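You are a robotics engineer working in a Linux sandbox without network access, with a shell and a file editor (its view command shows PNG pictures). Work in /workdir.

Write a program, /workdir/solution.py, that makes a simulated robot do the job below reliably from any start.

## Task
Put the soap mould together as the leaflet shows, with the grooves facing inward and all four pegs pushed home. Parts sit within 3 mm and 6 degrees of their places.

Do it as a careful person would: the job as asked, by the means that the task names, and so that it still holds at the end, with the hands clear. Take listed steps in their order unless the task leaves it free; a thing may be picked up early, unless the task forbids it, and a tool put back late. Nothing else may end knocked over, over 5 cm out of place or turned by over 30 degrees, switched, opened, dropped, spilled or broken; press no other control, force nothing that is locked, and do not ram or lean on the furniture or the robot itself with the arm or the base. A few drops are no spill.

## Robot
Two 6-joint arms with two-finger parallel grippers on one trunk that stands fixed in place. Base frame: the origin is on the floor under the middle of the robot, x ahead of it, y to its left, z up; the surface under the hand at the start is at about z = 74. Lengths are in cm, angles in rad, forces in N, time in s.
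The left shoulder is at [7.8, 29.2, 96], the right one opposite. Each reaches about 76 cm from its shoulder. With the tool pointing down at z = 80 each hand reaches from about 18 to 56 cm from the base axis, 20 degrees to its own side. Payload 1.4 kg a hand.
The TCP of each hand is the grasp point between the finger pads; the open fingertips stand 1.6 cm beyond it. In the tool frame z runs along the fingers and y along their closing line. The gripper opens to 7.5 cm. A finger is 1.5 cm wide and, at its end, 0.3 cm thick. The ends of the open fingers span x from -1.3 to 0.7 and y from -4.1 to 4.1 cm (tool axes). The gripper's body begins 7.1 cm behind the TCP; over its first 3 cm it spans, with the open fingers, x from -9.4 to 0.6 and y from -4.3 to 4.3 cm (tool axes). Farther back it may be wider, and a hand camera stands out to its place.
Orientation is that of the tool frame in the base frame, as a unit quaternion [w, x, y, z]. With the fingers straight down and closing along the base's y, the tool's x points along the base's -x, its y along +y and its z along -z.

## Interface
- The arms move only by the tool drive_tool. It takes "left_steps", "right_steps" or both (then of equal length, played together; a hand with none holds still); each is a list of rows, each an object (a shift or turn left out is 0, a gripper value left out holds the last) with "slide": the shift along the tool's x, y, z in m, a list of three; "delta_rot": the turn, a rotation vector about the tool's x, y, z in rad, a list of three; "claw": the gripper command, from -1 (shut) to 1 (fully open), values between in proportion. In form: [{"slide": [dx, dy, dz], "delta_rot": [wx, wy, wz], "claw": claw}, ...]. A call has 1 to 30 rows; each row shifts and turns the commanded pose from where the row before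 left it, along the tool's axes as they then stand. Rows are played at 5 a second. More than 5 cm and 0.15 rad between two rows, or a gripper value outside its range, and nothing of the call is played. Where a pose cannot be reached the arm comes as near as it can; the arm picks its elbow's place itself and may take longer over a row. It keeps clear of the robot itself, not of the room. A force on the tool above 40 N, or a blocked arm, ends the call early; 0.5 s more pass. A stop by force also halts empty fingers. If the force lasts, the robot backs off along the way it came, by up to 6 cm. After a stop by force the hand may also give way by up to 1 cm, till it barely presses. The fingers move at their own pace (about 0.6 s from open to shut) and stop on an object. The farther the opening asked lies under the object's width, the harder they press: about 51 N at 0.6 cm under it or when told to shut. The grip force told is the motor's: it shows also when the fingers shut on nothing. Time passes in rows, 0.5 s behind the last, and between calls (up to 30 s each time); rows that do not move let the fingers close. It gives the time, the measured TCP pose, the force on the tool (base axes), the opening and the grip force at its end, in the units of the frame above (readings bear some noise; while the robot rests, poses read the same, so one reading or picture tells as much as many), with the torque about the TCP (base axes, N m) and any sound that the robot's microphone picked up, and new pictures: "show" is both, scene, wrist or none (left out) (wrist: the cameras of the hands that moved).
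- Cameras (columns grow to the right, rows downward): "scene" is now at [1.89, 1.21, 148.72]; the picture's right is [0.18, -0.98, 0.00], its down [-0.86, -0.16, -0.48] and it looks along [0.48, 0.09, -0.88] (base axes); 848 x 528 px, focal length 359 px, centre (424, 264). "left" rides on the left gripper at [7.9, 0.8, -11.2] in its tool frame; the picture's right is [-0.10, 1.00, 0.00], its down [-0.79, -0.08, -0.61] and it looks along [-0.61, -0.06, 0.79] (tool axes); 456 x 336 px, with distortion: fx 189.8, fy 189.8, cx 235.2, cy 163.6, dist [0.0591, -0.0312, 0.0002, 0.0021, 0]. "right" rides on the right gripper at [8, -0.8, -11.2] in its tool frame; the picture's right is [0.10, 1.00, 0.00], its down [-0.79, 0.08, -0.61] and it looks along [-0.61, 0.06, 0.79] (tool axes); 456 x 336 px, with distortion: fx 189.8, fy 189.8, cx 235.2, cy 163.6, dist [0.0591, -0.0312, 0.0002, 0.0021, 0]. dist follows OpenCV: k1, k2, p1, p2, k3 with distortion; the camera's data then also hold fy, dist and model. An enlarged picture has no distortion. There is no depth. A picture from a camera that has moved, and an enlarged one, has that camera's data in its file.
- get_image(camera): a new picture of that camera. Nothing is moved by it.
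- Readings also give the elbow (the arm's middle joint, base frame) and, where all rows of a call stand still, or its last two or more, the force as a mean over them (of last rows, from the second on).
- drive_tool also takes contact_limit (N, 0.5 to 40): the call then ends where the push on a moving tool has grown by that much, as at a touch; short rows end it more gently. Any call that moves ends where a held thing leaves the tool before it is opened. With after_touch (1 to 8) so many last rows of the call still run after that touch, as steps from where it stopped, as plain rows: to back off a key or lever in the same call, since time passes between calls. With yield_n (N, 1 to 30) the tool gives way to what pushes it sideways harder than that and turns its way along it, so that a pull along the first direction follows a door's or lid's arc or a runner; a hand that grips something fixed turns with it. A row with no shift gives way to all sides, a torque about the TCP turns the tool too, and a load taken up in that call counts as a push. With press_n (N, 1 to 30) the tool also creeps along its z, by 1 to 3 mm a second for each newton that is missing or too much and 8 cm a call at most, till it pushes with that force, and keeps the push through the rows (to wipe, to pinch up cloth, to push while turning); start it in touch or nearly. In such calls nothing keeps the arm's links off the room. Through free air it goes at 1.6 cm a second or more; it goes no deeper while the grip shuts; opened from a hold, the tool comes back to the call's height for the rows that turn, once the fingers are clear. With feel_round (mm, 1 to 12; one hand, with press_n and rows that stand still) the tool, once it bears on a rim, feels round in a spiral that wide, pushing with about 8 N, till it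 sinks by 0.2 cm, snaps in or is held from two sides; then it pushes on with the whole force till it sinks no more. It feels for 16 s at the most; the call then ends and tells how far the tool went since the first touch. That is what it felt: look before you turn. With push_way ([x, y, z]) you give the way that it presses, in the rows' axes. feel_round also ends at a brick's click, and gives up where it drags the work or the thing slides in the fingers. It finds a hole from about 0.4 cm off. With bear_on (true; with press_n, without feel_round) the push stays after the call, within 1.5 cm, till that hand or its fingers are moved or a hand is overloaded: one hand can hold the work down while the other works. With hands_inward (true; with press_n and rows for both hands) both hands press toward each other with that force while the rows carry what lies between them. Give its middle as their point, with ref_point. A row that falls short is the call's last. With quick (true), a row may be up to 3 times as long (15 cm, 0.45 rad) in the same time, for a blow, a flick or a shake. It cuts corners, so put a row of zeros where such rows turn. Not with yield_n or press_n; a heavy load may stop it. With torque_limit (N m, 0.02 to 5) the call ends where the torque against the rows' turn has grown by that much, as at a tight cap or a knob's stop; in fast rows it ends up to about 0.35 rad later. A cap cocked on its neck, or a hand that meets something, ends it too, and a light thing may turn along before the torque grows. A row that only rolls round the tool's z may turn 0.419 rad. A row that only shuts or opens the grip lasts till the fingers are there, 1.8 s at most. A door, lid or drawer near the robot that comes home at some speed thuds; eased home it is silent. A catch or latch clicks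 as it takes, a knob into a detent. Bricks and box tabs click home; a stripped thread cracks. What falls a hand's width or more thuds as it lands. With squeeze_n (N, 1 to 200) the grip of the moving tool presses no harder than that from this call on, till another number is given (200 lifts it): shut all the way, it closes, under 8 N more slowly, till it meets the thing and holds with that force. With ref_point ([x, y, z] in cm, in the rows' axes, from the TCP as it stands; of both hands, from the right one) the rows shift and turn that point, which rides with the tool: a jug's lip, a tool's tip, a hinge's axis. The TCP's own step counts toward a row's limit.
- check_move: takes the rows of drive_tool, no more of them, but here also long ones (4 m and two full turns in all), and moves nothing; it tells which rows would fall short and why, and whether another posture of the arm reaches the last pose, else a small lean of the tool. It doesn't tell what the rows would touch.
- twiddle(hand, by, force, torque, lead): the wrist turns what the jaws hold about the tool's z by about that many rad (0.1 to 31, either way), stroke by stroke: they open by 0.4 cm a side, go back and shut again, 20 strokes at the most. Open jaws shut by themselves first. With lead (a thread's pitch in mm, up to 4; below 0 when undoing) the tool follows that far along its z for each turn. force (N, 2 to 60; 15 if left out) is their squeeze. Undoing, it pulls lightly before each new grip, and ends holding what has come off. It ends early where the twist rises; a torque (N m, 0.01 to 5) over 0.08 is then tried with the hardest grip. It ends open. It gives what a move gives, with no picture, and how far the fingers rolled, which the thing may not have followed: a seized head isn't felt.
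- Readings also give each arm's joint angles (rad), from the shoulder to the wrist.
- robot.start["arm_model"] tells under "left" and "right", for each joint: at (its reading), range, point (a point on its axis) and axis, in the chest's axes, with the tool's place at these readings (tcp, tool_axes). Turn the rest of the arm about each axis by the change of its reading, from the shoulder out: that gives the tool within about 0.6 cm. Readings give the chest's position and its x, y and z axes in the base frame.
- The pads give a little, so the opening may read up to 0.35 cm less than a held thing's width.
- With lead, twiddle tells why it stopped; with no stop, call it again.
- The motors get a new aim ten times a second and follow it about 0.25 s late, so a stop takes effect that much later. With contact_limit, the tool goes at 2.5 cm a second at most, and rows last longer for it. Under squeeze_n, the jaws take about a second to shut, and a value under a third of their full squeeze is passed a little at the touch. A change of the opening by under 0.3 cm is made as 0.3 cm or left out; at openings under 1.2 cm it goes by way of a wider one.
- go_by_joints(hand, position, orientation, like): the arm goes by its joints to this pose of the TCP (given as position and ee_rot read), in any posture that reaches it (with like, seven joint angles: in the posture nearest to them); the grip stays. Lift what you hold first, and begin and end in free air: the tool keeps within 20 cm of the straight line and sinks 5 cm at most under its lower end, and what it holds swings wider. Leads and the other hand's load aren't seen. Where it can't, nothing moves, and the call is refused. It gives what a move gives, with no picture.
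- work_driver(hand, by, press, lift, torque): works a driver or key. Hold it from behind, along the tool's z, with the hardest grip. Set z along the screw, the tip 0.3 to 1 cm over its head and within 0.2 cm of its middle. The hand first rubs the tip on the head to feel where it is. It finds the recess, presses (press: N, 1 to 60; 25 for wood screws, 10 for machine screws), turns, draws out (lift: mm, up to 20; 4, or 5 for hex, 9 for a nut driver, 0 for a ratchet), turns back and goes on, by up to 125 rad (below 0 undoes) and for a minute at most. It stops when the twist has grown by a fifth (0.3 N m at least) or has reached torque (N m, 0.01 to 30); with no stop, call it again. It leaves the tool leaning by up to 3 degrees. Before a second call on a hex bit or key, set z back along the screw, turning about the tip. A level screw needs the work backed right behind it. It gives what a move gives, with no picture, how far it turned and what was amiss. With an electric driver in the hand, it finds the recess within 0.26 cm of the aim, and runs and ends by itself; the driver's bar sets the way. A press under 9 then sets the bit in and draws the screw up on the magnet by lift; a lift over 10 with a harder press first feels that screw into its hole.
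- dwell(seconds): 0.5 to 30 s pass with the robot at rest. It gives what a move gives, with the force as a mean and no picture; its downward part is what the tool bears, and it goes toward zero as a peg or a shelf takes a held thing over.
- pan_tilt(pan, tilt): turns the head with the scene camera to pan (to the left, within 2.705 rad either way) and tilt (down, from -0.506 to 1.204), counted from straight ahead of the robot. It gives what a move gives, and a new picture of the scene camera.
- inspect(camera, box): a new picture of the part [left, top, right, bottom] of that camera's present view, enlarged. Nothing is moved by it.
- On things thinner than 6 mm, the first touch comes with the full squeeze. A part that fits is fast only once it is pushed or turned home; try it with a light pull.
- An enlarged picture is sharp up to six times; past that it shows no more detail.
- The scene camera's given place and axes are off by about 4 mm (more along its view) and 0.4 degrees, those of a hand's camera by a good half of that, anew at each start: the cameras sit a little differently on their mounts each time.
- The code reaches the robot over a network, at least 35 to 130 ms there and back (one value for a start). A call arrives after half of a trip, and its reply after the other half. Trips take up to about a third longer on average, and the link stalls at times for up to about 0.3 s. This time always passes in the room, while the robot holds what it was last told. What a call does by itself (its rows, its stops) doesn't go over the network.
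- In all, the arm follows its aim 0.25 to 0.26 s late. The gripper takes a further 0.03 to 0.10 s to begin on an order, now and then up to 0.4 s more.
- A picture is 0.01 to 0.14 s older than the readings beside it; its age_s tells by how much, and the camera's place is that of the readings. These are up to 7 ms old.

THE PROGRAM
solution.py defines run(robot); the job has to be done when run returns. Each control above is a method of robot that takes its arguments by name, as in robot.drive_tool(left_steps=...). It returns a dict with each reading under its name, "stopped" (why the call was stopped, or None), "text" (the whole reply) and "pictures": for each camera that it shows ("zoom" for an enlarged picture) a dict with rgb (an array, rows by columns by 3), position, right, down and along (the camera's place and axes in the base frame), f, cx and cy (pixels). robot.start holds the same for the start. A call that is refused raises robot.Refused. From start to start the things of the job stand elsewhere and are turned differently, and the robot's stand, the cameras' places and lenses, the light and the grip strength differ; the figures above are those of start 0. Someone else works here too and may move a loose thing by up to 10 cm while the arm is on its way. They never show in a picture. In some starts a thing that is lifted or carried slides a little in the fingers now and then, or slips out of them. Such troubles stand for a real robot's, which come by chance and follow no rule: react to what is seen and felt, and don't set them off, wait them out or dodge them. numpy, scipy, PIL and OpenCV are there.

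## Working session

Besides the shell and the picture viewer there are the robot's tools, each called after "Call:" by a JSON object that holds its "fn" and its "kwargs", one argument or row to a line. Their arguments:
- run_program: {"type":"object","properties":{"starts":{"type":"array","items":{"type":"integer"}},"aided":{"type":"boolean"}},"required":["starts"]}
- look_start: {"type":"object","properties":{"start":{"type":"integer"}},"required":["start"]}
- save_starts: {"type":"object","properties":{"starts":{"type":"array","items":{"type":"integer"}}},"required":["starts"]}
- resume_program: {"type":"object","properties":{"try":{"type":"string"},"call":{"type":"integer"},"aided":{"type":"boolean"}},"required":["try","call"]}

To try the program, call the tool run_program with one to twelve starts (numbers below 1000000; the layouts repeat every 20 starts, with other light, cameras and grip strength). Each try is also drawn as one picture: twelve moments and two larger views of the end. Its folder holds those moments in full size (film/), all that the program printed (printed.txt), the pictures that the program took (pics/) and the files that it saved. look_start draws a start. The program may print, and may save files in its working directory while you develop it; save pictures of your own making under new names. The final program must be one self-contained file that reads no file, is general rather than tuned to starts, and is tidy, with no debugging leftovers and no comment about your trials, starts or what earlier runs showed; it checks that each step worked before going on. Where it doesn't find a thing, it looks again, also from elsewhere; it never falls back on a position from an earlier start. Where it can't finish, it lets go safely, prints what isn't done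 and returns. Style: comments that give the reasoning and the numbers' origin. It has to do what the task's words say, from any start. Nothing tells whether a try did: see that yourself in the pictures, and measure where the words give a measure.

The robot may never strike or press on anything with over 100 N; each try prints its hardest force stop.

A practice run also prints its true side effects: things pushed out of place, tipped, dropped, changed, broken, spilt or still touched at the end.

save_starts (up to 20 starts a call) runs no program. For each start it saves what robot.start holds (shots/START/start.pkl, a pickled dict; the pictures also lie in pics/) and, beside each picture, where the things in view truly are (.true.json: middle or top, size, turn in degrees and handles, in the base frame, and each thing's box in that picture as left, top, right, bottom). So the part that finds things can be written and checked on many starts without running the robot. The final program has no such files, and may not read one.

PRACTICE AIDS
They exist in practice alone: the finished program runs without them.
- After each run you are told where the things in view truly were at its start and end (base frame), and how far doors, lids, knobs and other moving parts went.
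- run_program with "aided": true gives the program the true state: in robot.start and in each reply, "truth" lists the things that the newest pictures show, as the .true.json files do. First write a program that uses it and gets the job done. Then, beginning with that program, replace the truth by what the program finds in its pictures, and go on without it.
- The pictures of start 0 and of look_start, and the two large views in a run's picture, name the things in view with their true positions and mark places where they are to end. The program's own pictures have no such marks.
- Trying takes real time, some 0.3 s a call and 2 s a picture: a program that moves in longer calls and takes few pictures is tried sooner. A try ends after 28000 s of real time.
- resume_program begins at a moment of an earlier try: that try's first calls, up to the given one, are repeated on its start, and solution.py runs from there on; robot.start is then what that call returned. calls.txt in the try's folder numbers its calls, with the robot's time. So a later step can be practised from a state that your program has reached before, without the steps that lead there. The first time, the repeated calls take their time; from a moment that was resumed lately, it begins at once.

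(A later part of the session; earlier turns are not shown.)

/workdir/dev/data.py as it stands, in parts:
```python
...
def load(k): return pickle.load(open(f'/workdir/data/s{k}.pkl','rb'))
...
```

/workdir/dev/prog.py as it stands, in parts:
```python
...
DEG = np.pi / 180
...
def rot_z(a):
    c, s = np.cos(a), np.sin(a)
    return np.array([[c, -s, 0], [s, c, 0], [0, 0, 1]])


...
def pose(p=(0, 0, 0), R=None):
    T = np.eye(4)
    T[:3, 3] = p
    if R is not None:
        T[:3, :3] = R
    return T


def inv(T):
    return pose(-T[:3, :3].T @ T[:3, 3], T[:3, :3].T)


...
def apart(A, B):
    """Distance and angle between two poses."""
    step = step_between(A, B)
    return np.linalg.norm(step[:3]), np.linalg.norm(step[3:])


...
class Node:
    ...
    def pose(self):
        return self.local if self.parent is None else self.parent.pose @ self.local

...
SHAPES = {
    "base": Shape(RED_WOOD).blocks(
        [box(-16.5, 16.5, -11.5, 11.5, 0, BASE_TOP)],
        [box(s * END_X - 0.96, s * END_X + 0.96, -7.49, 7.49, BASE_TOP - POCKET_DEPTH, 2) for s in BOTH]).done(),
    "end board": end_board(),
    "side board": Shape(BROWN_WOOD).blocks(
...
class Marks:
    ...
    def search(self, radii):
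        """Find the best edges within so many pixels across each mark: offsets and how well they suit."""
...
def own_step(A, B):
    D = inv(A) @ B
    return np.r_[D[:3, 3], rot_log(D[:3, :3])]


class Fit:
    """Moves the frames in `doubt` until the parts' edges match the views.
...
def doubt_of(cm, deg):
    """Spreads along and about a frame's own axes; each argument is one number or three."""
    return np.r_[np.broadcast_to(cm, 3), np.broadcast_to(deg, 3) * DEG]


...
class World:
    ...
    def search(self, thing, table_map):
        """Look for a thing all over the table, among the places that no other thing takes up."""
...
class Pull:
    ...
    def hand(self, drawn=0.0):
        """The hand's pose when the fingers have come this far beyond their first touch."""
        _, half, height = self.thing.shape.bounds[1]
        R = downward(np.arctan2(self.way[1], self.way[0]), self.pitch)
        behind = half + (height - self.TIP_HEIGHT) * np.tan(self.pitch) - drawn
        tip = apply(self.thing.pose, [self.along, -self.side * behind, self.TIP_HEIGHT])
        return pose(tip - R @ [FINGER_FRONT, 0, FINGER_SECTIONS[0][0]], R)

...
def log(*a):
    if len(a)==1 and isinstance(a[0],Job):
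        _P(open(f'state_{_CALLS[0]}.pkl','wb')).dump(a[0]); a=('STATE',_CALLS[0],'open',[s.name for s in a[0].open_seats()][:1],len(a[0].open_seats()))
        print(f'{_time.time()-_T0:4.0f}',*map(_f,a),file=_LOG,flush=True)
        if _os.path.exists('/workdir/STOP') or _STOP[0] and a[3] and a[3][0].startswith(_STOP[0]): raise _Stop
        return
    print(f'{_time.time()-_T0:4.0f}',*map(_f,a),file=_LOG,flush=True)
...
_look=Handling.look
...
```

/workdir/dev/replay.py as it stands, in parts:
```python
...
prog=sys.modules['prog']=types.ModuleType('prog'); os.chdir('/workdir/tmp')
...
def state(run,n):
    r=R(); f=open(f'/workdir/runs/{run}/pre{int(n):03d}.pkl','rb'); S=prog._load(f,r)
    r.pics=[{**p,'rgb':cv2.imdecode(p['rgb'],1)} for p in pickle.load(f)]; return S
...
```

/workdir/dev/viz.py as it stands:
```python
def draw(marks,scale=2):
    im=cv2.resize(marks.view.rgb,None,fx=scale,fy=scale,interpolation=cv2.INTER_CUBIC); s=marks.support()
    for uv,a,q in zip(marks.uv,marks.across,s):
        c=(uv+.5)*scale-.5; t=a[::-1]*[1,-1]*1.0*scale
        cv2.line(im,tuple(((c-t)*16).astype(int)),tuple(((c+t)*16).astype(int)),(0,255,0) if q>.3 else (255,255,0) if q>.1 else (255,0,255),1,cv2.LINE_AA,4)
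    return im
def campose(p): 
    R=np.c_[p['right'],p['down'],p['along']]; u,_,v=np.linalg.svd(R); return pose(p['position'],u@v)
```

```bash
cd /workdir; grep -E "examined long|PRESS|TROUBLE" runs/018_start25/log.txt | head -12 | cut -c1-150; grep -E "examined" runs/018_start25/log.txt | tail -10 | cut -c1-150;  echo; awk '/HOP short divider/{c++} c>=1' runs/018_start26/log.txt | grep -E "HOP|stage|let go|TROUBLE" | head -42 | cut -c1-140
```

```text
 843 examined long divider 1 0.42 1261 0.26 [-0.02 -0.04  0.16 | 0.4 -0.5 -0.1]
 843 examined long divider 2 0.40 1230 0.18 [ 0.02 -0.00  0.11 | 0.4 -0.3 -0.1]
 843 PRESS long divider 1
 891 examined long divider 1 0.42 1269 0.25 [ 0.02 -0.00  0.18 | 0.4 -0.3 -0.1]
 892 examined long divider 2 0.40 1228 0.18 [ 0.02 -0.02  0.10 | 0.4 -0.4 -0.1]
 892 PRESS peg 1
 944 examined long divider 1 0.42 1267 0.25 [ 0.02 -0.00  0.17 | 0.4 -0.4 -0.1]
 944 examined long divider 2 0.40 1227 0.18 [ 0.02 -0.02  0.10 | 0.4 -0.4 -0.1]
 944 PRESS long divider 1
 990 examined long divider 1 0.42 1269 0.25 [ 0.02  0.00  0.18 | 0.5 -0.3 -0.1]
 990 examined long divider 2 0.40 1228 0.17 [ 0.02 -0.02  0.09 | 0.4 -0.4 -0.0]
 990 TROUBLE the long divider 1 is not home
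1037 examined end board 1 0.54 337 0.08 [ 0.01  0.02  0.06 | 0.0  0.2 -0.1]
1037 examined end board 2 0.51 399 0.06 [-0.01 -0.01  0.03 | 0.0 -0.2 -0.2]
1037 examined side board 1 0.37 467 0.04 [-0.06 -0.00  0.00 | 0.4 -0.0  0.1]
1037 examined side board 2 0.45 856 0.09 [ 0.05 -0.10 -0.01 |-0.6  0.0 -0.0]
1037 examined peg 1 0.44 32 0.07 [-0.01 -0.01  0.07 | 0.1 -0.2 -0.0]
1037 examined peg 2 0.30 43 0.03 [-0.00  0.00  0.03 | 0.1 -0.3 -0.0]
1037 examined peg 3 0.39 32 0.02 [ 0.02 -0.00  0.01 | 0.0  0.4  0.0]
1037 examined peg 4 0.37 44 0.06 [ 0.01  0.00  0.06 |-0.1  0.1 -0.0]
1037 examined long divider 1 0.42 1269 0.25 [ 0.03 -0.00  0.18 | 0.5 -0.3 -0.1]
1037 examined long divider 2 0.40 1228 0.17 [ 0.02 -0.02  0.09 | 0.4 -0.4 -0.0]

1020 HOP short divider 1 right at -1, heading 0, pitch 45 -> short divider at (7, 0) 6.31 1
1074 stage 4.45 try 0 short 4.35 [ 0.17 -0.08  0.12 | 0.1  0.7 -0.1] [-2.50 -3.10 -0.90]
1081 stage 3.59 try 0 short 3.84 [-0.14 -0.04 -0.10 | 0.2  0.5  0.2] [0.20 0.00 -0.20]
1086 stage 2.73 try 0 short 2.91 [-0.06 -0.02 -0.11 | 0.1  0.4  0.3] [1.70 3.00 -0.60]
1093 stage 1.88 try 0 short 2.27 [-0.26 -0.04 -0.15 | 0.3 -0.8 -0.1] [-2.10 -3.30 -0.80]
1099 stage 1.88 try 1 short 1.84 [ 0.00 -0.04  0.08 | 0.2 -0.2 -0.0] [-1.40 -1.20 -0.40]
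1102 stage 1.02 try 0 short 1.24 [-0.09  0.06 -0.18 | 0.0 -0.2 -0.1] [2.20 3.30 -0.70]
1109 stage 0.16 try 0 short 0.45 [-0.10 -0.00 -0.24 | 0.1 -0.3  0.2] [0.10 0.10 0.30]
1117 stage -0.33 try 0 short 0.24 [-0.39  0.03 -0.35 | 0.2  0.3  0.1] [-3.80 -2.40 3.50]
1128 stage -0.33 try 1 short 0.12 [-0.28  0.02 -0.32 | 0.1 -0.2  0.4] [-3.40 -2.20 3.60]
1137 let go short divider 1 [ 0.01 -0.02  0.00 | 0.4  0.1 -0.0]
1137 HOP short divider 2 right at 0, heading 0, pitch 30 -> short divider at (2, 0) 4.87 1
1187 stage 4.45 try 0 short 4.58 [ 0.10 -0.10 -0.19 |-0.0  0.1  0.1] [-0.10 1.30 -0.70]
1197 stage 3.59 try 0 short 3.83 [-0.03 -0.03 -0.21 | 0.0  0.3  0.0] [-0.50 -0.50 -0.80]
1201 stage 2.73 try 0 short 2.83 [ 0.10 -0.04 -0.13 |-0.0  0.3 -0.1] [-2.90 -3.10 0.40]
1209 stage 1.88 try 0 short 2.85 [-0.36 -0.01 -0.82 |-0.0 -0.6 -0.0] [-2.80 -1.50 10.00]
1224 stage 1.88 try 1 short 2.83 [-0.42 -0.09 -0.85 |-0.0 -0.1 -0.2] [-1.70 0.40 13.50]
1242 stage 1.88 try 2 short 2.94 [-0.44 -0.03 -0.89 | 0.4 -0.5 -0.1] [-1.60 0.50 17.10]
1256 stage 1.88 try 3 short 1.60 [ 0.28 -0.05  0.21 | 0.0  0.3  0.2] [-0.90 -2.10 -0.20]
1263 stage 1.02 try 0 short 1.02 [ 0.15 -0.01 -0.03 | 0.1  0.4 -0.0] [-1.00 -1.30 0.30]
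1273 stage 0.16 try 0 short 0.52 [-0.05 -0.01 -0.35 | 0.2  0.3 -0.0] [-1.50 -1.40 2.00]
1290 stage 0.16 try 1 short 0.37 [-0.03  0.00 -0.19 | 0.3 -0.2 -0.1] [-1.80 2.00 4.60]
1301 stage -0.33 try 0 short 0.39 [-0.25 -0.02 -0.60 | 0.2 -0.5  0.1] [-3.40 0.80 7.90]
1317 stage -0.33 try 1 short 0.38 [-0.26 -0.07 -0.59 | 0.2 -0.5 -0.1] [-6.40 -3.30 6.90]
1334 stage -0.33 try 2 short 0.48 [-0.28 -0.02 -0.64 | 0.6 -0.8 -0.2] [-5.50 -2.70 11.00]
1351 stage -0.33 try 3 short 0.41 [-0.28 -0.03 -0.58 | 0.3 -0.7 -0.1] [-3.40 1.10 16.40]
1369 stage -0.33 try 4 short 0.42 [-0.26 -0.00 -0.61 | 0.9 -0.7 -0.4] [-9.30 -3.60 14.70]
1387 stage -0.33 try 5 short 0.42 [-0.27 -0.01 -0.60 | 0.7 -0.7 -0.3] [-3.10 -0.90 16.70]
1404 stage -0.33 try 6 short 0.37 [-0.25 -0.08 -0.58 | 0.0 -0.5 -0.0] [-2.50 1.00 16.20]
1422 stage -0.33 try 7 short 0.39 [-0.29 -0.00 -0.61 | 1.2 -0.4 -0.6] [-7.20 -2.50 14.80]
1441 stage -0.33 try 8 short 0.40 [-0.24 -0.02 -0.62 | 0.2 -0.5  0.1] [-2.40 -2.10 13.40]
1458 stage -0.33 try 9 short 0.43 [-0.26 -0.01 -0.65 | 0.8 -0.4 -0.4] [-8.00 -0.90 14.00]
1477 stage -0.33 try 10 short 0.39 [-0.24 -0.01 -0.61 | 1.2 -0.4 -0.5] [-6.20 -3.30 17.40]
1494 stage -0.33 try 11 short 0.45 [-0.27 -0.08 -0.62 |-0.3 -0.7  0.3] [-2.00 0.30 17.10]
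1512 stage -0.33 try 12 short 0.39 [-0.24 -0.01 -0.62 | 1.0 -0.4 -0.4] [-6.90 -2.50 17.00]
1529 stage -0.33 try 13 short 0.35 [-0.23 -0.02 -0.60 | 0.2 -0.3 -0.1] [-1.40 -2.10 13.50]
1545 stage -0.33 try 14 short 0.33 [-0.23 -0.06 -0.60 | 0.1 -0.2 -0.1] [-9.20 -2.60 15.50]
1554 TROUBLE the short divider 2 does not go into its seat
1578 HOP short divider 2 right at 0, heading 0, pitch 30 -> short divider at (2, 0) 4.91 1
1615 stage 4.45 try 0 short 4.51 [ 0.14 -0.06 -0.12 |-0.0  0.1  0.0] [1.60 2.80 -0.10]
1624 stage 3.59 try 0 short 3.78 [-0.02  0.03 -0.17 | 0.0  0.2 -0.1] [-0.80 -1.60 -0.60]
1630 stage 2.73 try 0 short 2.83 [ 0.02  0.06 -0.10 |-0.1  0.1 -0.1] [-0.10 0.50 0.80]
```

```bash
cd /workdir && awk '/HOP short divider/{c++} c>=1 && c<=2' runs/018_start26/log.txt | grep -E "HOP|look" | head -30 | sed 's/ low [0-9.]*//' | cut -c1-160
```

```text
1020 HOP short divider 1 right at -1, heading 0, pitch 45 -> short divider at (7, 0) 6.31 1
1026    look 148 r un 170 sup 0.54 0.57 hand [ 0.09  0.05 -0.21 |-1.2 -0.3  0.6] short rack [ 0.00 -0.01 -0.00 | 0.0  0.0  0.0] 0.42
1029    look 149 r un 6 sup 0.46 0.55 hand [-0.04 -0.08 -0.06 | 0.3 -0.1 -0.0] short rack [-0.00  0.00 -0.00 | 0.0 -0.0 -0.0] 0.43
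1031    look 150 r un 3 sup 0.39 0.54 hand [ 0.06  0.05 -0.04 |-0.2 -0.4  0.1] short rack [-0.00 -0.00 -0.00 |-0.0  0.0 -0.0] 0.42
1034    look 151 r un 0 sup 0.38 0.54 hand [-0.04  0.05 -0.04 |-0.1 -0.1  0.0] short rack [-0.00  0.00 -0.00 |-0.0  0.0 -0.0] 0.42
1036    look 152 r un 0 sup 0.36 0.54 hand [-0.01  0.01  0.02 |-0.0 -0.1 -0.0] short rack [-0.00  0.00 -0.00 | 0.0  0.0 -0.0] 0.42
1051    look 153 r un 65 sup 0.49 0.49 0.46 0.41 hand [-0.01  0.56  0.44 | 0.6 -0.6 -0.7] grasp [-0.02  0.00 -0.06 | 0.1 -1.2  0.0] 0.29
1056    look 154 r un 4 sup 0.46 0.45 0.43 0.38 hand [ 0.02  0.02 -0.08 |-0.1  0.1 -0.2] grasp [-0.09 -0.01 -0.06 |-0.2  0.0 -0.1] 0.28
1061    look 155 r un 1 sup 0.38 0.43 0.41 0.39 hand [-0.03  0.00 -0.00 | 0.0 -0.0  0.0] grasp [-0.02  0.06 -0.07 | 0.2 -0.1  0.5] 0.20
1066    look 156 r un 0 sup 0.45 0.45 0.42 0.41 hand [ 0.03 -0.00 -0.01 |-0.0  0.0 -0.0] grasp [-0.12  0.02 -0.19 |-0.1 -1.0  0.0] 0.37
1074    look 157 r un 2 sup 0.43 0.43 0.36 0.41 hand [-0.01 -0.01  0.01 | 0.1  0.0  0.0] grasp [ 0.20 -0.12  0.17 | 0.2  0.9 -0.5] 0.37
1081    look 158 r un 1 sup 0.42 0.46 0.41 0.39 hand [-0.06 -0.09  0.06 | 0.1  0.0  0.2] grasp [ 0.01 -0.04  0.03 | 0.2  0.1  0.1] 0.35
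1093    look 159 r un 2 sup 0.42 0.44 0.42 0.37 hand [-0.00 -0.04  0.07 | 0.2 -0.0  0.0] grasp [-0.05  0.02 -0.04 |-0.4 -0.8 -0.1] 0.38
1109    look 160 r un 3 sup 0.44 0.38 0.45 0.38 hand [-0.07 -0.08  0.07 |-0.0 -0.2  0.1] grasp [ 0.02  0.02 -0.03 | 0.2  0.1  0.1] 0.43
1117    look 161 r un 0 sup 0.45 0.34 0.45 0.38 hand [ 0.00  0.08 -0.10 |-0.2 -0.0 -0.1] grasp [ 0.05 -0.01  0.07 | 0.1  0.7  0.2] 0.47
1128    look 162 r un 1 sup 0.45 0.32 0.55 0.40 hand [ 0.06  0.08 -0.05 |-0.2  0.1 -0.1] grasp [-0.02 -0.00  0.00 |-0.1 -0.1 -0.0] 0.50
1137    look 163 r un 4 sup 0.40 0.48 hand [-0.03 -0.17  0.18 | 0.3 -0.2  0.0] base [-0.01 -0.00  0.00 |-0.0 -0.0 -0.0] 0.75
1137 HOP short divider 2 right at 0, heading 0, pitch 30 -> short divider at (2, 0) 4.87 1
1143    look 164 r un 59 sup 0.57 0.57 hand [ 0.17  0.07 -0.66 |-0.8  0.1  0.7] short rack [ 0.00 -0.01  0.00 |-0.0  0.0 -0.0] 0.43
1146    look 165 r un 6 sup 0.50 0.57 hand [-0.05  0.08 -0.04 | 0.0 -0.0 -0.1] short rack [-0.00  0.00 -0.00 |-0.0  0.0  0.0] 0.43
1148    look 166 r un 3 sup 0.48 0.55 hand [ 0.05 -0.03  0.01 |-0.1  0.1 -0.0] short rack [ 0.00  0.00  0.00 |-0.0 -0.0  0.0] 0.42
1150    look 167 r un 0 sup 0.47 0.54 hand [ 0.01  0.00  0.01 |-0.0  0.0 -0.0] short rack [-0.00 -0.00  0.00 |-0.0 -0.0  0.0] 0.41
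1153    look 168 r un 0 sup 0.47 0.55 hand [-0.04 -0.08  0.03 | 0.0  0.0  0.1] short rack [ 0.00  0.00  0.00 |-0.0 -0.0 -0.0] 0.42
1168    look 169 r un 56 sup 0.47 0.54 0.46 0.43 hand [-0.06  0.41  0.33 | 0.3 -0.6 -0.2] grasp [ 0.04  0.01 -0.25 | 0.1 -0.3 -0.2] 0.45
1174    look 170 r un 4 sup 0.45 0.44 0.46 0.44 hand [ 0.06  0.03 -0.01 |-0.0  0.1 -0.1] grasp [ 0.09 -0.09  0.07 | 0.1 -0.0 -0.1] 0.40
1179    look 171 r un 1 sup 0.45 0.50 0.44 0.43 hand [-0.04  0.00 -0.05 |-0.0 -0.0 -0.0] grasp [-0.05  0.03 -0.06 | 0.1  0.3  0.3] 0.36
1187    look 172 r un 1 sup 0.45 0.45 0.36 0.43 hand [ 0.03 -0.03 -0.01 |-0.0 -0.0 -0.0] grasp [-0.01 -0.02  0.01 |-0.1 -0.1 -0.0] 0.31
1196    look 173 r un 1 sup 0.45 0.52 0.37 0.42 hand [-0.02 -0.01  0.03 | 0.0  0.1  0.0] grasp [-0.01  0.00 -0.07 |-0.1  0.1 -0.1] 0.33
1209    look 174 r un 1 sup 0.45 0.47 0.30 0.38 hand [-0.08  0.05 -0.17 |-0.1 -0.4 -0.0] grasp [ 0.00  0.01 -0.02 | 0.1 -0.3  0.1] 0.34
1224    look 175 r un 1 sup 0.43 0.45 0.34 0.40 hand [-0.02 -0.02 -0.05 |-0.1  0.4  0.0] grasp [ 0.02  0.00 -0.05 |-0.1 -0.1 -0.0] 0.34
```

```bash
cd /workdir && cat > dev/stat2.py <<'E'
import re,glob,sys,numpy as np
# change of the grasp at the first look after each hop and summed over the hop, in level axes (along, up) and pitch
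for f in sorted(sum([glob.glob(f'/workdir/runs/{r}_start*/log.txt') for r in sys.argv[1:]],[])):
    out=[];hop=None
    for l in open(f):
        m=re.search(r'HOP (\w)\w* ?(\w)?\w* (\d) (\w)\w+ at (\S+), heading (\d+), pitch (-?\d+)',l)
        if m: hop=m; n=0
        g=re.search(r'grasp \[(.*?)\|(.*?)\]',l)
        if g and hop:
            v=np.array((g[1]+' '+g[2]).replace('-',' -').split(),float); p=int(hop[7])*np.pi/180
            a,u=v[0]*np.cos(p)-v[2]*np.sin(p),-v[0]*np.sin(p)-v[2]*np.cos(p)
            if n<3 and (np.hypot(a,u)>0.2 or abs(v[4])>2): out.append(f'{hop[1]}{hop[2] or ""}{hop[3]}/{hop[7]}#{n}({a:.2f} {u:.2f} {v[4]:.1f})')
            n+=1
    print(f.split('/')[-2],' '.join(out))
E
python dev/stat2.py 017 018
```

```text
017_start21 eb2/45#0(-0.31 -0.38 1.1)
017_start22 p1/40#0(0.10 -0.12 4.5) p1/40#1(-0.07 -0.06 -3.6) p3/15#0(0.04 -0.26 1.0) sd2/20#0(-0.23 -0.30 -0.4) sd3/10#0(-0.05 -0.22 -1.0) b2/35#0(-0.07 -0.23 -0.5)
017_start23 eb1/10#0(-0.02 -0.59 0.2) sb1/10#0(0.01 -0.44 0.0)
017_start24 eb2/10#0(-0.03 -0.65 -0.5)
018_start25 
018_start26 ld1/10#0(-0.09 0.22 0.1) sd2/30#0(0.16 0.20 -0.3) sd2/30#0(-0.11 -0.25 0.3)
018_start27 sd1/35#0(0.14 0.16 -1.0) sd1/35#0(0.05 -0.39 -2.5) sd1/35#0(0.00 -0.27 -1.9) sd1/35#0(-0.05 -0.11 -2.2)
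018_start28 
018_start29 sd2/40#0(0.20 0.13 -1.1)
018_start30 
018_start31 ld1/15#0(0.00 0.25 -0.1)
018_start32 
```

```bash
cd /workdir && cat > dev/bench.py <<'E'
import sys,re; sys.path.insert(0,'/workdir/dev')
from replay import *
def hops(kinds='short divider'):
    for f in sorted(glob.glob('/workdir/runs/01[78]_start*/log.txt')):
        cur=None; seen=set(); clean=True
        for l in open(f):
            if 'HOP' in l:
                m=re.search(r'HOP (.*?) (\d) (\w+) .*pitch (-?\d+)',l); cur=dict(run=f.split('/')[-2],name=m[1]+m[2],side=m[3],pitch=int(m[4]),looks=[],stages=[],took=False) if m[1] in kinds else None
            elif cur is not None:
                if 'open 0.0' in l: cur['took']=True
                m=re.search(r'look (\d+) .* grasp',l)
                if m: cur['looks'].append(int(m[1]))
                m=re.search(r'stage (\S+) try (\d+) short (\S+).*\] \[.* (\S+)\]',l)
                if m: cur['stages'].append((float(m[1]),int(m[2]),float(m[4]),cur['looks'][-1]))
                if 'let go' in l or 'TROUBLE' in l:
                    if cur['took'] and cur['stages'] and cur['stages'][-1][0]<0: yield cur
                    cur=None
def run(H,first,later,contact,swell,dead=0):
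    prog.Fit.SWELL=swell; out=[]
    for h in H:
        g=None
        for i,n in enumerate(h['looks'][:3]):
            hd,arm,middle,doubts,a,k=state(h['run'],n); arm.load.shape=SHAPES[arm.load.kind]
            if g is None: g=g0=arm.grasp.local
            arm.grasp.local=g; doubts[arm.grasp]=first if i==0 else later
            prog._look(hd,arm,middle,doubts,*a,**k); g=arm.grasp.local
        out.append((g0,g))
    return out
def truth(h):
    fin=[s for s in h['stages'] if s[0]<0]; s=next((s for s in fin if s[2]>4),fin[-1])
    hd,arm,middle,doubts,a,k=state(h['run'],s[3]); part=arm.load; part.shape=SHAPES[part.kind]
    doubts[arm.grasp]=doubt_of([.3,.04,.3],[.5,3,.4]); prog._look(hd,arm,middle,doubts,*a,**k)
    seat=min((s for s in sum(hd.world.steps,[]) if s.kind==part.kind),key=lambda s:apart(s.pose,part.pose)[0])
    T=min((seat.pose@pose(R=rot_z(t)) for t in part.turns),key=lambda T:apart(T,part.pose)[1])
    return inv(arm.hand.pose)@T, part.local, s[2]
if __name__=='__main__':
    H=list(hops()); TR=[truth(h) for h in H]
    def show(name,res,j=1):
        e=np.array([own_step(t[0],r[j]@t[1])[[0,2,4]]*[1,1,1/DEG] for r,t in zip(res,TR)])
        print(name); [print('  ',c,' '.join(f'{v:5.2f}' for v in e[:,i]),f'| rms {np.sqrt((e[:,i]**2).mean()):.2f}') for i,c in enumerate('xzp')]
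    print(' '.join(f"{h['run'][-2:]}{h['side'][0]}{h['pitch']:2d}" for h in H)); print('    ',' '.join(f'{t[2]:5.1f}' for t in TR))
    old=doubt_of([.3,.04,.3],[.5,3,.4]),doubt_of([.1,.04,.1],[.5,.8,.4])
    new=doubt_of([.04,.03,.35],[.4,.3,.3]),doubt_of([.03,.02,.1],[.3,.2,.2])
    r=run(H,*old,None,0.02); show('grip only',r,0); show('old',r)
    show('new .02',run(H,*new,None,0.02)); show('new .007',run(H,*new,None,0.007))
E
time python dev/bench.py
```

```text
22r40 22r20 22r10 22r10 23r25 23l10 26r45 26r30 27r35 29l15 29l30 29r40 29r25 31l30 31l35 31l45 31r10 31l30
       4.3   0.7   6.3   6.9  -0.4  12.3   3.6   7.9   5.0   9.2  13.8   5.4   4.5  12.2  13.4  11.5   7.3   9.7
grip only
   x -0.26  0.11 -0.04  0.07  0.03 -0.01  0.01 -0.03 -0.16  0.03 -0.07 -0.24 -0.12 -0.12 -0.16 -0.21 -3.60 -0.10 | rms 0.86
   z -0.04  0.22  0.21  0.15 -0.11 -0.04 -0.04  0.10 -0.01 -0.14 -0.01  0.08 -0.02  0.19  0.09  0.01 -1.13 -0.02 | rms 0.29
   p  0.69 -0.13 -0.59 -0.92  0.01  0.06 -1.12 -0.38 -0.14 -0.01 -0.15  0.05  0.13  0.50  0.71  0.53  0.24  0.21 | rms 0.49
old
   x -0.20 -0.11  0.02  0.06  0.14  0.02 -0.02  0.16 -0.11 -0.01 -0.05 -0.04 -0.12 -0.01 -0.16 -0.21 -3.58 -0.10 | rms 0.85
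   z -0.07 -0.08  0.20  0.16 -0.06  0.05  0.19  0.26  0.16  0.02  0.07  0.11  0.03  0.05 -0.08 -0.05 -1.16  0.03 | rms 0.30
   p  0.43 -0.08 -0.47 -0.70  0.14 -0.05  0.10 -0.39  0.66 -0.00  0.33  0.23  0.52  0.36  0.36  0.22  0.30 -0.02 | rms 0.36
new .02
   x -0.20 -0.08  0.01  0.06  0.11  0.02  0.10  0.06 -0.11 -0.01 -0.05 -0.14 -0.16 -0.03 -0.16 -0.21 -3.59 -0.09 | rms 0.85
   z -0.03 -0.04  0.14  0.11 -0.10  0.05  0.05  0.19  0.07  0.02  0.05  0.06 -0.08  0.06 -0.06 -0.05 -1.22  0.03 | rms 0.30
   p  0.67 -0.18 -0.47 -0.80  0.13 -0.02 -0.96 -0.26  0.15 -0.03  0.29  0.28  0.25  0.47  0.48  0.24  0.28 -0.05 | rms 0.42
new .007
   x -0.20 -0.06  0.01  0.06  0.11  0.02  0.07  0.07 -0.12 -0.01 -0.04 -0.14 -0.16 -0.02 -0.16 -0.21 -3.59 -0.10 | rms 0.85
   z -0.04 -0.01  0.14  0.11 -0.09  0.05  0.04  0.21  0.07  0.02  0.03  0.07 -0.07  0.07 -0.06 -0.05 -1.19  0.03 | rms 0.29
   p  0.65 -0.18 -0.47 -0.80  0.13 -0.02 -0.96 -0.24  0.19 -0.02  0.12  0.32  0.26  0.48  0.48  0.24  0.30 -0.05 | rms 0.42
real	2m57.485s
user	4m55.198s
sys	0m1.239s
```

```bash
cd /workdir && awk '/HOP short divider/{c++} c==1' runs/018_start27/log.txt | grep -E "HOP|stage|let go|TROUBLE|examined" | head -30 | cut -c1-140; awk '/HOP short divider 2/{c++} c==1' runs/018_start29/log.txt | grep -E "HOP|stage|let go|TROUBLE" | head -14 | cut -c1-140;  awk '/HOP short divider/{c++} c==1' runs/018_start27/log.txt | grep -E "look" | sed 's/ low [0-9.]*//' | sed -n '4,12p' | cut -c1-150
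```

```text
 845 HOP short divider 1 right at 0, heading 0, pitch 35 -> short divider at (-7, 0) 5.32 1
 891 stage 4.45 try 0 short 4.23 [ 0.09 -0.05  0.23 | 0.1  0.1 -0.1] [1.50 2.30 0.30]
 900 stage 3.59 try 0 short 3.68 [-0.14  0.00  0.02 | 0.1  0.2  0.1] [-0.10 -0.10 0.70]
 905 stage 2.73 try 0 short 2.62 [ 0.05 -0.04  0.14 | 0.1  0.3 -0.1] [-1.70 -3.00 -1.00]
 906 stage 1.88 try 0 short 1.87 [-0.05 -0.02  0.07 | 0.1  0.2  0.1] [-0.90 -2.10 0.20]
 909 stage 1.02 try 0 short 1.03 [-0.06  0.01  0.06 | 0.1  0.2  0.1] [1.00 1.50 0.50]
 911 stage 0.16 try 0 short 0.21 [-0.10  0.04  0.04 |-0.0  0.2  0.1] [0.00 -0.90 0.00]
 917 stage -0.33 try 0 short 0.19 [-0.31  0.02 -0.33 | 0.0 -0.5  0.2] [-2.20 -2.20 5.00]
 931 stage -0.33 try 1 short 0.20 [-0.30  0.02 -0.33 |-0.2 -0.5  0.2] [-1.00 0.30 8.70]
 945 stage -0.33 try 2 short 0.19 [-0.29 -0.08 -0.35 |-0.2 -0.5 -0.0] [-3.20 -1.80 9.60]
 960 stage -0.33 try 3 short 0.27 [-0.30  0.03 -0.40 | 0.5 -0.7 -0.2] [-5.60 -0.80 16.00]
 976 stage -0.33 try 4 short 0.29 [-0.29 -0.01 -0.42 | 0.3 -0.7  0.2] [-3.50 -2.50 14.10]
 990 stage -0.33 try 5 short 0.26 [-0.31  0.03 -0.38 | 0.2 -0.7 -0.0] [-9.10 -4.60 15.40]
1006 stage -0.33 try 6 short 0.35 [-0.29 -0.00 -0.47 | 1.0 -0.9 -0.4] [-6.70 -2.90 16.60]
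1021 stage -0.33 try 7 short 0.35 [-0.30 -0.09 -0.46 |-0.3 -0.9  0.1] [-8.50 -4.40 14.50]
1037 stage -0.33 try 8 short 0.33 [-0.30  0.02 -0.45 | 0.9 -0.8 -0.4] [-5.60 -0.60 18.20]
1051 stage -0.33 try 9 short 0.40 [-0.30 -0.04 -0.51 | 0.3 -1.0 -0.3] [-3.90 -0.70 14.90]
1065 stage -0.33 try 10 short 0.34 [-0.29 -0.06 -0.47 |-0.2 -0.8 -0.1] [-7.70 -3.40 17.00]
1080 stage -0.33 try 11 short 0.45 [-0.29 -0.01 -0.58 | 1.1 -0.9 -0.7] [-7.20 -2.50 16.80]
1096 stage -0.33 try 12 short 0.56 [-0.29 -0.04 -0.62 | 0.5 -1.4 -0.3] [-3.50 0.20 16.80]
1112 stage -0.33 try 13 short 0.58 [-0.29  0.00 -0.65 | 0.8 -1.4 -0.2] [-5.90 -0.70 19.10]
1129 stage -0.33 try 14 short 0.69 [-0.29 -0.01 -0.73 | 1.3 -1.7 -0.4] [-4.50 -2.10 18.00]
1137 TROUBLE the short divider 1 does not go into its seat
1158 examined end board 1 0.54 387 -0.04 [ 0.01 -0.02 -0.04 | 0.1  0.0 -0.1]
1158 examined end board 2 0.52 427 -0.09 [-0.02 -0.03 -0.10 |-0.3 -0.1 -0.1]
1158 examined side board 1 0.46 851 0.07 [ 0.04 -0.07 -0.01 |-0.4  0.0 -0.1]
1158 examined side board 2 0.35 472 0.06 [-0.05 -0.03 -0.01 | 0.4 -0.0 -0.1]
1158 examined peg 1 0.38 43 0.03 [-0.00  0.00  0.03 |-0.1 -0.0  0.0]
1158 examined peg 2 0.42 33 0.07 [-0.01 -0.00  0.07 | 0.1 -0.2  0.0]
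1158 examined peg 3 0.39 34 0.07 [-0.01 -0.01  0.06 | 0.0  0.3  0.0]
1156 HOP short divider 2 right at -1, heading 0, pitch 40 -> short divider at (2, 0) 5.67 1
1202 stage 4.45 try 0 short 4.30 [ 0.08 -0.07  0.20 |-0.1  0.4  0.0] [2.20 3.20 -0.60]
1210 stage 3.59 try 0 short 3.88 [-0.20 -0.07 -0.17 |-0.1  0.2  0.1] [-0.20 0.00 0.20]
1214 stage 2.73 try 0 short 2.74 [ 0.01 -0.05  0.03 |-0.0  0.2  0.1] [0.20 -0.70 -0.40]
1217 stage 1.88 try 0 short 1.92 [ 0.01 -0.07 -0.02 | 0.1  0.2  0.0] [0.60 0.80 0.50]
1219 stage 1.02 try 0 short 1.10 [-0.04 -0.04 -0.05 |-0.0  0.1  0.1] [0.40 -0.30 0.30]
1222 stage 0.16 try 0 short 0.28 [-0.06 -0.03 -0.09 | 0.1  0.1  0.0] [-0.20 0.60 0.50]
1228 stage -0.33 try 0 short 0.26 [-0.32 -0.03 -0.37 | 0.1 -0.8  0.2] [0.50 1.00 5.40]
1241 stage -0.33 try 1 short 0.30 [-0.36 -0.02 -0.35 | 0.4 -1.0  0.0] [0.40 2.00 7.00]
1257 stage -0.33 try 2 short 0.24 [-0.29 -0.01 -0.31 | 0.3 -1.2  0.1] [-3.20 0.00 9.40]
1274 stage -0.33 try 3 short 0.22 [-0.36 -0.01 -0.37 | 0.6 -0.3 -0.3] [-6.60 -2.00 10.10]
1290 stage -0.33 try 4 short 0.20 [-0.34 -0.02 -0.30 | 0.4 -0.6  0.1] [-2.10 0.80 12.80]
1308 stage -0.33 try 5 short 0.33 [-0.38 -0.05 -0.35 | 0.5 -1.1  0.2] [-7.10 -0.70 14.50]
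1325 stage -0.33 try 6 short 0.32 [-0.37  0.02 -0.35 | 0.8 -1.1 -0.2] [-6.70 -4.50 13.60]
 872    look 128 r un 61 sup 0.56 0.58 0.54 0.43 hand [ 1.16 -0.03 -0.04 | 0.2 -1.1 -0.6] grasp [ 0.02  0.01 -0.21 |-0.3 -1.0 -0.3] 0.41
 878    look 129 r un 4 sup 0.54 0.58 0.53 0.40 hand [-0.06 -0.13  0.02 | 0.1  0.1  0.1] grasp [ 0.01 -0.00 -0.01 | 0.1 -0.1 -0.0] 0.44
 883    look 130 r un 1 sup 0.52 0.58 0.53 0.40 hand [-0.10 -0.09  0.10 | 0.1  0.0  0.1] grasp [-0.05 -0.00  0.02 | 0.1  0.3  0.2] 0.40
 891    look 131 r un 1 sup 0.49 0.51 0.47 0.42 hand [-0.00 -0.06  0.07 | 0.0  0.0  0.0] grasp [ 0.06  0.01  0.04 | 0.0 -0.0  0.1] 0.44
 900    look 132 r un 1 sup 0.47 0.53 0.41 0.41 hand [-0.04 -0.03 -0.02 |-0.0 -0.0  0.0] grasp [-0.06  0.01 -0.01 | 0.0  0.2 -0.1] 0.45
 917    look 133 r un 4 sup 0.44 0.48 0.47 0.40 hand [ 0.06  0.06 -0.17 |-0.2  0.0 -0.1] grasp [ 0.02 -0.02  0.00 |-0.1  0.0 -0.0] 0.54
 931    look 134 r un 1 sup 0.44 0.49 0.48 0.39 hand [ 0.04  0.09 -0.11 |-0.2 -0.0 -0.1] grasp [ 0.01 -0.01  0.01 | 0.0  0.0  0.1] 0.53
 945    look 135 r un 1 sup 0.39 0.44 0.49 0.36 hand [ 0.02  0.01 -0.06 |-0.0  0.0 -0.0] grasp [-0.02  0.02 -0.04 |-0.0  0.1  0.1] 0.52
 960    look 136 r un 2 sup 0.41 0.45 0.48 0.32 hand [-0.08  0.01 -0.07 | 0.0 -0.1 -0.0] grasp [ 0.01 -0.01  0.00 | 0.0 -0.3 -0.0] 0.49
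```

```bash
cd /workdir && awk '/HOP batten/{c++} c>=2' runs/018_start29/log.txt | grep -v examined | sed 's/ low [0-9.]*//' | cut -c1-165 | head -32; echo; sed -n '14,24p' runs/018_start30/log.txt | cut -c1-150; grep -c weak runs/018_start*/log.txt | tr '\n' ' '
```

```text
1728 HOP batten 2 left at -4, heading 0, pitch 40 -> batten at (0, -5) 9.92 1
1731    move l 11 open 3.4 gap 3.38 by [11.23 -1.71 -5.32] lag [ 0.07  0.12 -0.02 |-0.1 -0.2 -0.1] F [3, 0, -1] 
1732 weak 0.05 222
1733 weak 0.08 234
1733 weak 0.08 235
1733 lost 0.08 234 look 216
1733 TROUBLE the left hand's camera does not show what it should
1733 STATE 1055 open ['batten at (0, -5)'] 1
1740    move l 34 gap 3.38 by [-47.70 41.15 17.41] lag [ 0.01  0.13 -0.26 |-0.2  0.0 -0.1] F [0, -1, 0] 
1748 STATE 1067 open ['batten at (0, -5)'] 1
1748 HOP batten 2 left at -4, heading 0, pitch 40 -> batten at (0, -5) 9.94 1
1755    move l 34 open 3.4 gap 3.38 by [47.63 -41.40 -17.13] lag [ 0.03  0.04  0.02 |-0.1 -0.4 -0.1] F [-3, 0, 1] 
1757 weak 0.23 231
1757 weak 0.23 232
1758 weak 0.23 232
1758    look 217 l un 281 sup 0.23 0.50 hand [-0.87 -2.02  1.47 | 2.0 -0.3  0.6] batten 2 [-0.00  0.00 -0.00 |-0.0 -0.0  0.0] 0.65
1759    move l 2 gap 3.38 by [2.14 1.17 -0.95] lag [-1.52 -0.85  0.64 |-0.4  0.1 -1.5] F [0, 0, 0] left hand out of reach, approached as far as the arm can
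1759 TROUBLE the left arm stopped: left hand out of reach, approached as far as the arm can
1759 STATE 1072 open ['batten at (0, -5)'] 1
1759 TROUBLE a pose is out of the left arm's reach
1759 STATE 1072 open ['batten at (0, -5)'] 1
1759 TROUBLE a pose is out of the left arm's reach
1759 STATE 1072 open ['batten at (0, -5)'] 1
1759 TROUBLE a pose is out of the left arm's reach
1759 END 1072

  60 STATE 9 open ['end board at (-13, 0)'] 2
  74    move l 20 open 7.5 gap 7.49 by [28.51 -32.62 -11.54] lag [ 0.03 -0.02  0.05 |-0.1  0.1 -0.2] F [-1, 1, 0] 
  76 weak 0.07 386
  76 weak 0.07 386
  76 weak 0.07 386
  76 lost 0.07 386 look 1
  76 TROUBLE the left hand's camera does not show what it should
  76 STATE 12 open ['end board at (-13, 0)'] 2
  79    move l 20 gap 7.49 by [-28.61 32.73 11.41] lag [-0.06  0.08 -0.04 | 0.2 -0.1 -0.1] F [0, 0, 0] 
  85 STATE 19 open ['end board at (-13, 0)'] 2
  89    move l 20 open 7.5 gap 7.49 by [28.64 -32.79 -11.42] lag [-0.15  0.00  0.02 |-0.0 -0.0 -0.3] F [-2, 1, 0] 
runs/018_start25/log.txt:0 runs/018_start26/log.txt:2 runs/018_start27/log.txt:0 runs/018_start28/log.txt:66 runs/018_start29/log.txt:11 runs/018_start30/log.txt:18 runs/018_start31/log.txt:4 runs/018_start32/log.txt:0 
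```

```bash
cd /workdir && cat > dev/one.py <<'E'
import cv2,numpy as np,sys
def f(a):
    r,n=a.split(':'); im=cv2.imread(f'/workdir/runs/{r}/look{int(n):03d}.jpg'); return np.hstack([im[:336,:456],cv2.resize(im[:528,460:1308],(540,336),interpolation=cv2.INTER_AREA)])
cv2.imwrite('/workdir/tmp/a.png',np.vstack([f(a) for a in sys.argv[1:]]))
E
python dev/one.py 018_start30:1 018_start29:216 018_start29:217
```

```text
(no output)
```

View /workdir/tmp/a.png

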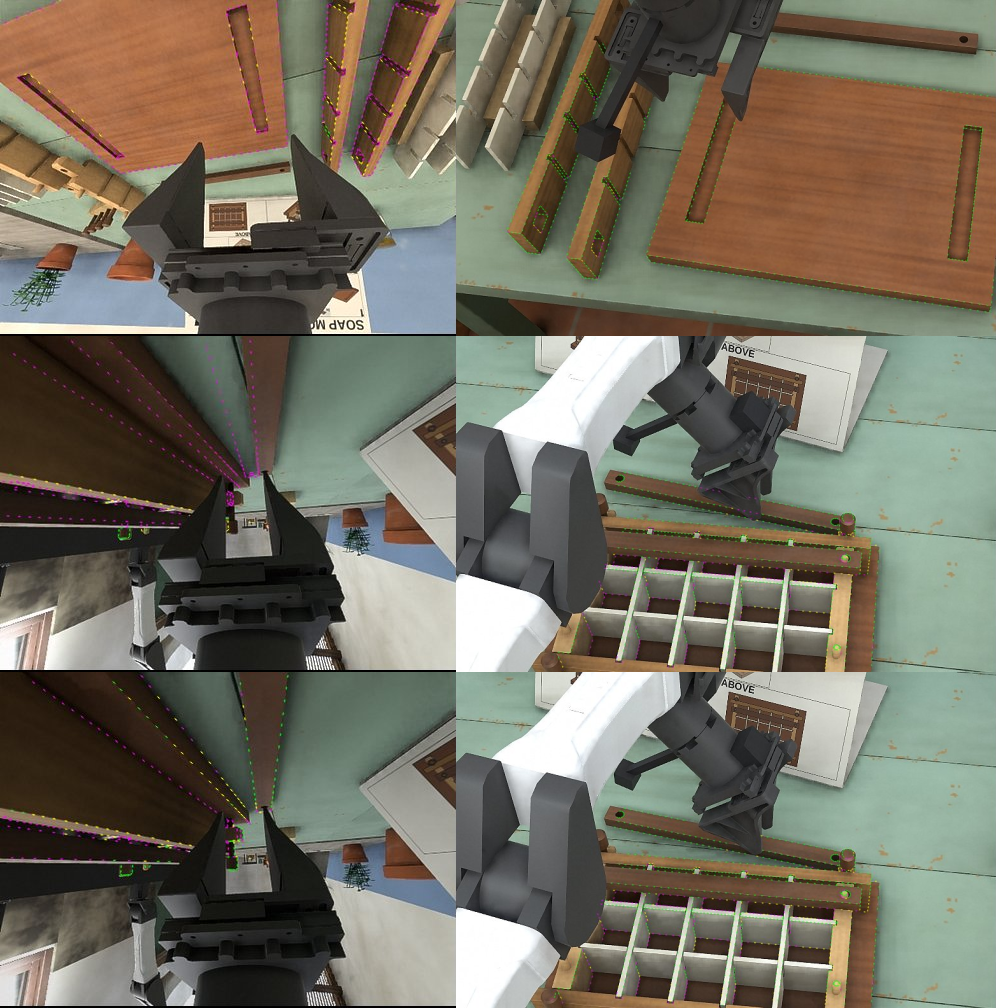

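```bash
cd /workdir && grep -E "HOP|TROUBLE|search|PULL|SOUND|stopped|missing" runs/018_start28/log.txt | tail -n +11 | cut -c1-175; grep -B6 "force on the tool" runs/018_start28/log.txt | head -7 | cut -c1-150; echo; grep -E "HOP|TROUBLE|search|PULL|SOUND|stopped|missing" runs/018_start32/log.txt | tail -n +11 | head -14 | cut -c1-175
```

```text
  89 PULL base left 20.00 3.50
 120 PULL batten 2 left 6 35.00 7.50 6.29
 146 HOP end board 1 right at 0, heading 180, pitch 10 -> a free place at (30, 9) 8.00 2
 192 HOP end board 1 left at 0, heading 0, pitch 10 -> end board at (13, 0) 4.00 1
 247 HOP end board 2 right at 0, heading 180, pitch 10 -> end board at (-13, 0) 4.00 1
 267    move r 12 gap 0.00 by [-5.85 12.94 10.41] lag [ 5.18 -10.99  0.08 | 0.8 -0.2  0.3] F [-1, 0, 0] stopped in row 8 (right hand): the held thing left the tool; the comman
 267 TROUBLE the end board 2 is no longer in the right hand
 279 search end board 2 True [44.91 -15.21 74.00] -0.64
 283 HOP end board 2 right at 0, heading 180, pitch 10 -> end board at (-13, 0) 4.00 1
 299    move r 11 gap 0.00 by [-5.57 12.78 10.62] lag [ 5.60 -12.84 -3.59 | 0.5 -0.2  0.7] F [3, 2, 0] stopped in row 4 (right hand): the held thing left the tool; the command
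 299 TROUBLE the end board 2 is no longer in the right hand
 312 search end board 2 True [44.96 -15.14 74.00] -1.05
 317 HOP end board 2 right at 0, heading 180, pitch 10 -> end board at (-13, 0) 4.00 1
 375 HOP side board 1 left at 2, heading 0, pitch 35 -> a free place at (42, -12) 9.47 2
 428 HOP side board 1 right at 0, heading 0, pitch 15 -> side board at (0, 8) 4.04 1
 486 HOP side board 2 left at 0, heading 0, pitch 20 -> side board at (0, -8) 4.44 1
 563 HOP peg 1 right at 0, heading 0, pitch 15 -> peg at (-13, 9) 8.04 2
 618 HOP peg 1 left at 0, heading 0, pitch 10 -> peg at (13, -9) 4.00 1
 771    move l 11 gap 1.48 by [-0.40 0.74 -2.95] lag [ 0.40 -0.89  2.88 |-2.9 -1.4  0.7] F [1, 0, 12] stopped in row 11 (left hand): the force on the tool passed its limit at 
 774 TROUBLE the left arm stopped: stopped in row 11 (left hand): the force on the tool passed its limit at 41 N (the readings are from after the stop); the commanded pose is 
 802    SOUND heard thud, thud
 857 HOP peg 1 left at 0, heading 0, pitch 20 -> peg at (13, -9) 4.34 1
 875 TROUBLE the fingers closed to 0.0 cm on the peg 1
 886 HOP peg 1 left at 0, heading 0, pitch 20 -> peg at (13, -9) 4.34 1
 903 TROUBLE the fingers closed to 0.0 cm on the peg 1
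 914 HOP peg 1 left at 0, heading 0, pitch 20 -> peg at (13, -9) 4.32 1
 931 TROUBLE the fingers closed to 0.0 cm on the peg 1
 748    move l 6 gap 1.48 by [0.43 0.30 0.81] lag [ 0.13 -0.26  0.17 |-1.0 -0.4  0.2] F [-3, 0, 8] 
 754    move l 11 gap 1.48 by [-0.13 0.26 -2.89] lag [-0.28 -0.25  1.91 |-1.6  0.5  1.1] F [-3, 2, 37] 
 756    look 99 l un 3 sup 0.30 0.30 0.44 low 0.07 hand [-0.02  0.01  0.00 |-0.0 -0.0 -0.0] grasp [-0.10 -0.02  0.02 | 0.0 -1.4  0.0] 0.07
 760    look 100 l un 0 sup 0.31 0.24 0.44 low 0.09 hand [ 0.00 -0.00 -0.00 |-0.0 -0.0 -0.0] grasp [ 0.16  0.00 -0.12 |-0.0 -0.8 -0.0] 0.09
 760 stage -0.33 try 7 short 1.67 [-1.04  0.02 -1.62 |-0.0 -4.1 -1.2] [-2.90 2.40 37.30]
 765    move l 7 gap 1.48 by [-0.08 0.70 0.94] lag [ 0.40 -0.74  0.07 |-2.4 -1.2  0.1] F [1, 0, 9] 
 771    move l 11 gap 1.48 by [-0.40 0.74 -2.95] lag [ 0.40 -0.89  2.88 |-2.9 -1.4  0.7] F [1, 0, 12] stopped in row 11 (left hand): the force on the 

  90 PULL base left 25.00 4.00
 122 HOP end board 2 right at 4, heading 0, pitch 45 -> end board at (-13, 0) 7.24 1
 146    move r 21 gap 0.00 by [-15.22 36.37 10.76] lag [15.62 -33.60  0.58 |-1.7  1.3  0.2] F [-2, 0, -1] stopped in row 8 (right hand): the held thing left the tool; the comm
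 146 TROUBLE the end board 2 is no longer in the right hand
 160 search end board 2 False [53.70 -11.50 74.00] 5.94
 162 HOP end board 1 right at -5, heading 255, pitch 30 -> a free place at (33, 3) 15.25 2
 205 HOP end board 1 left at -2, heading 180, pitch 25 -> end board at (13, 0) 4.61 1
 270 search end board 2 False [51.60 -10.31 74.00] 179.78
 278 search end board 2 False [53.78 -9.10 74.00] 176.30
 287 search end board 2 False [49.51 57.39 74.00] -141.71
 300 search end board 2 False [74.45 -10.30 74.00] 0.36
 309 search end board 2 False [55.04 -15.87 74.00] 16.27
 317 search end board 2 False [74.30 -19.16 74.00] 29.54
 317 TROUBLE no end board can be brought to its place
```

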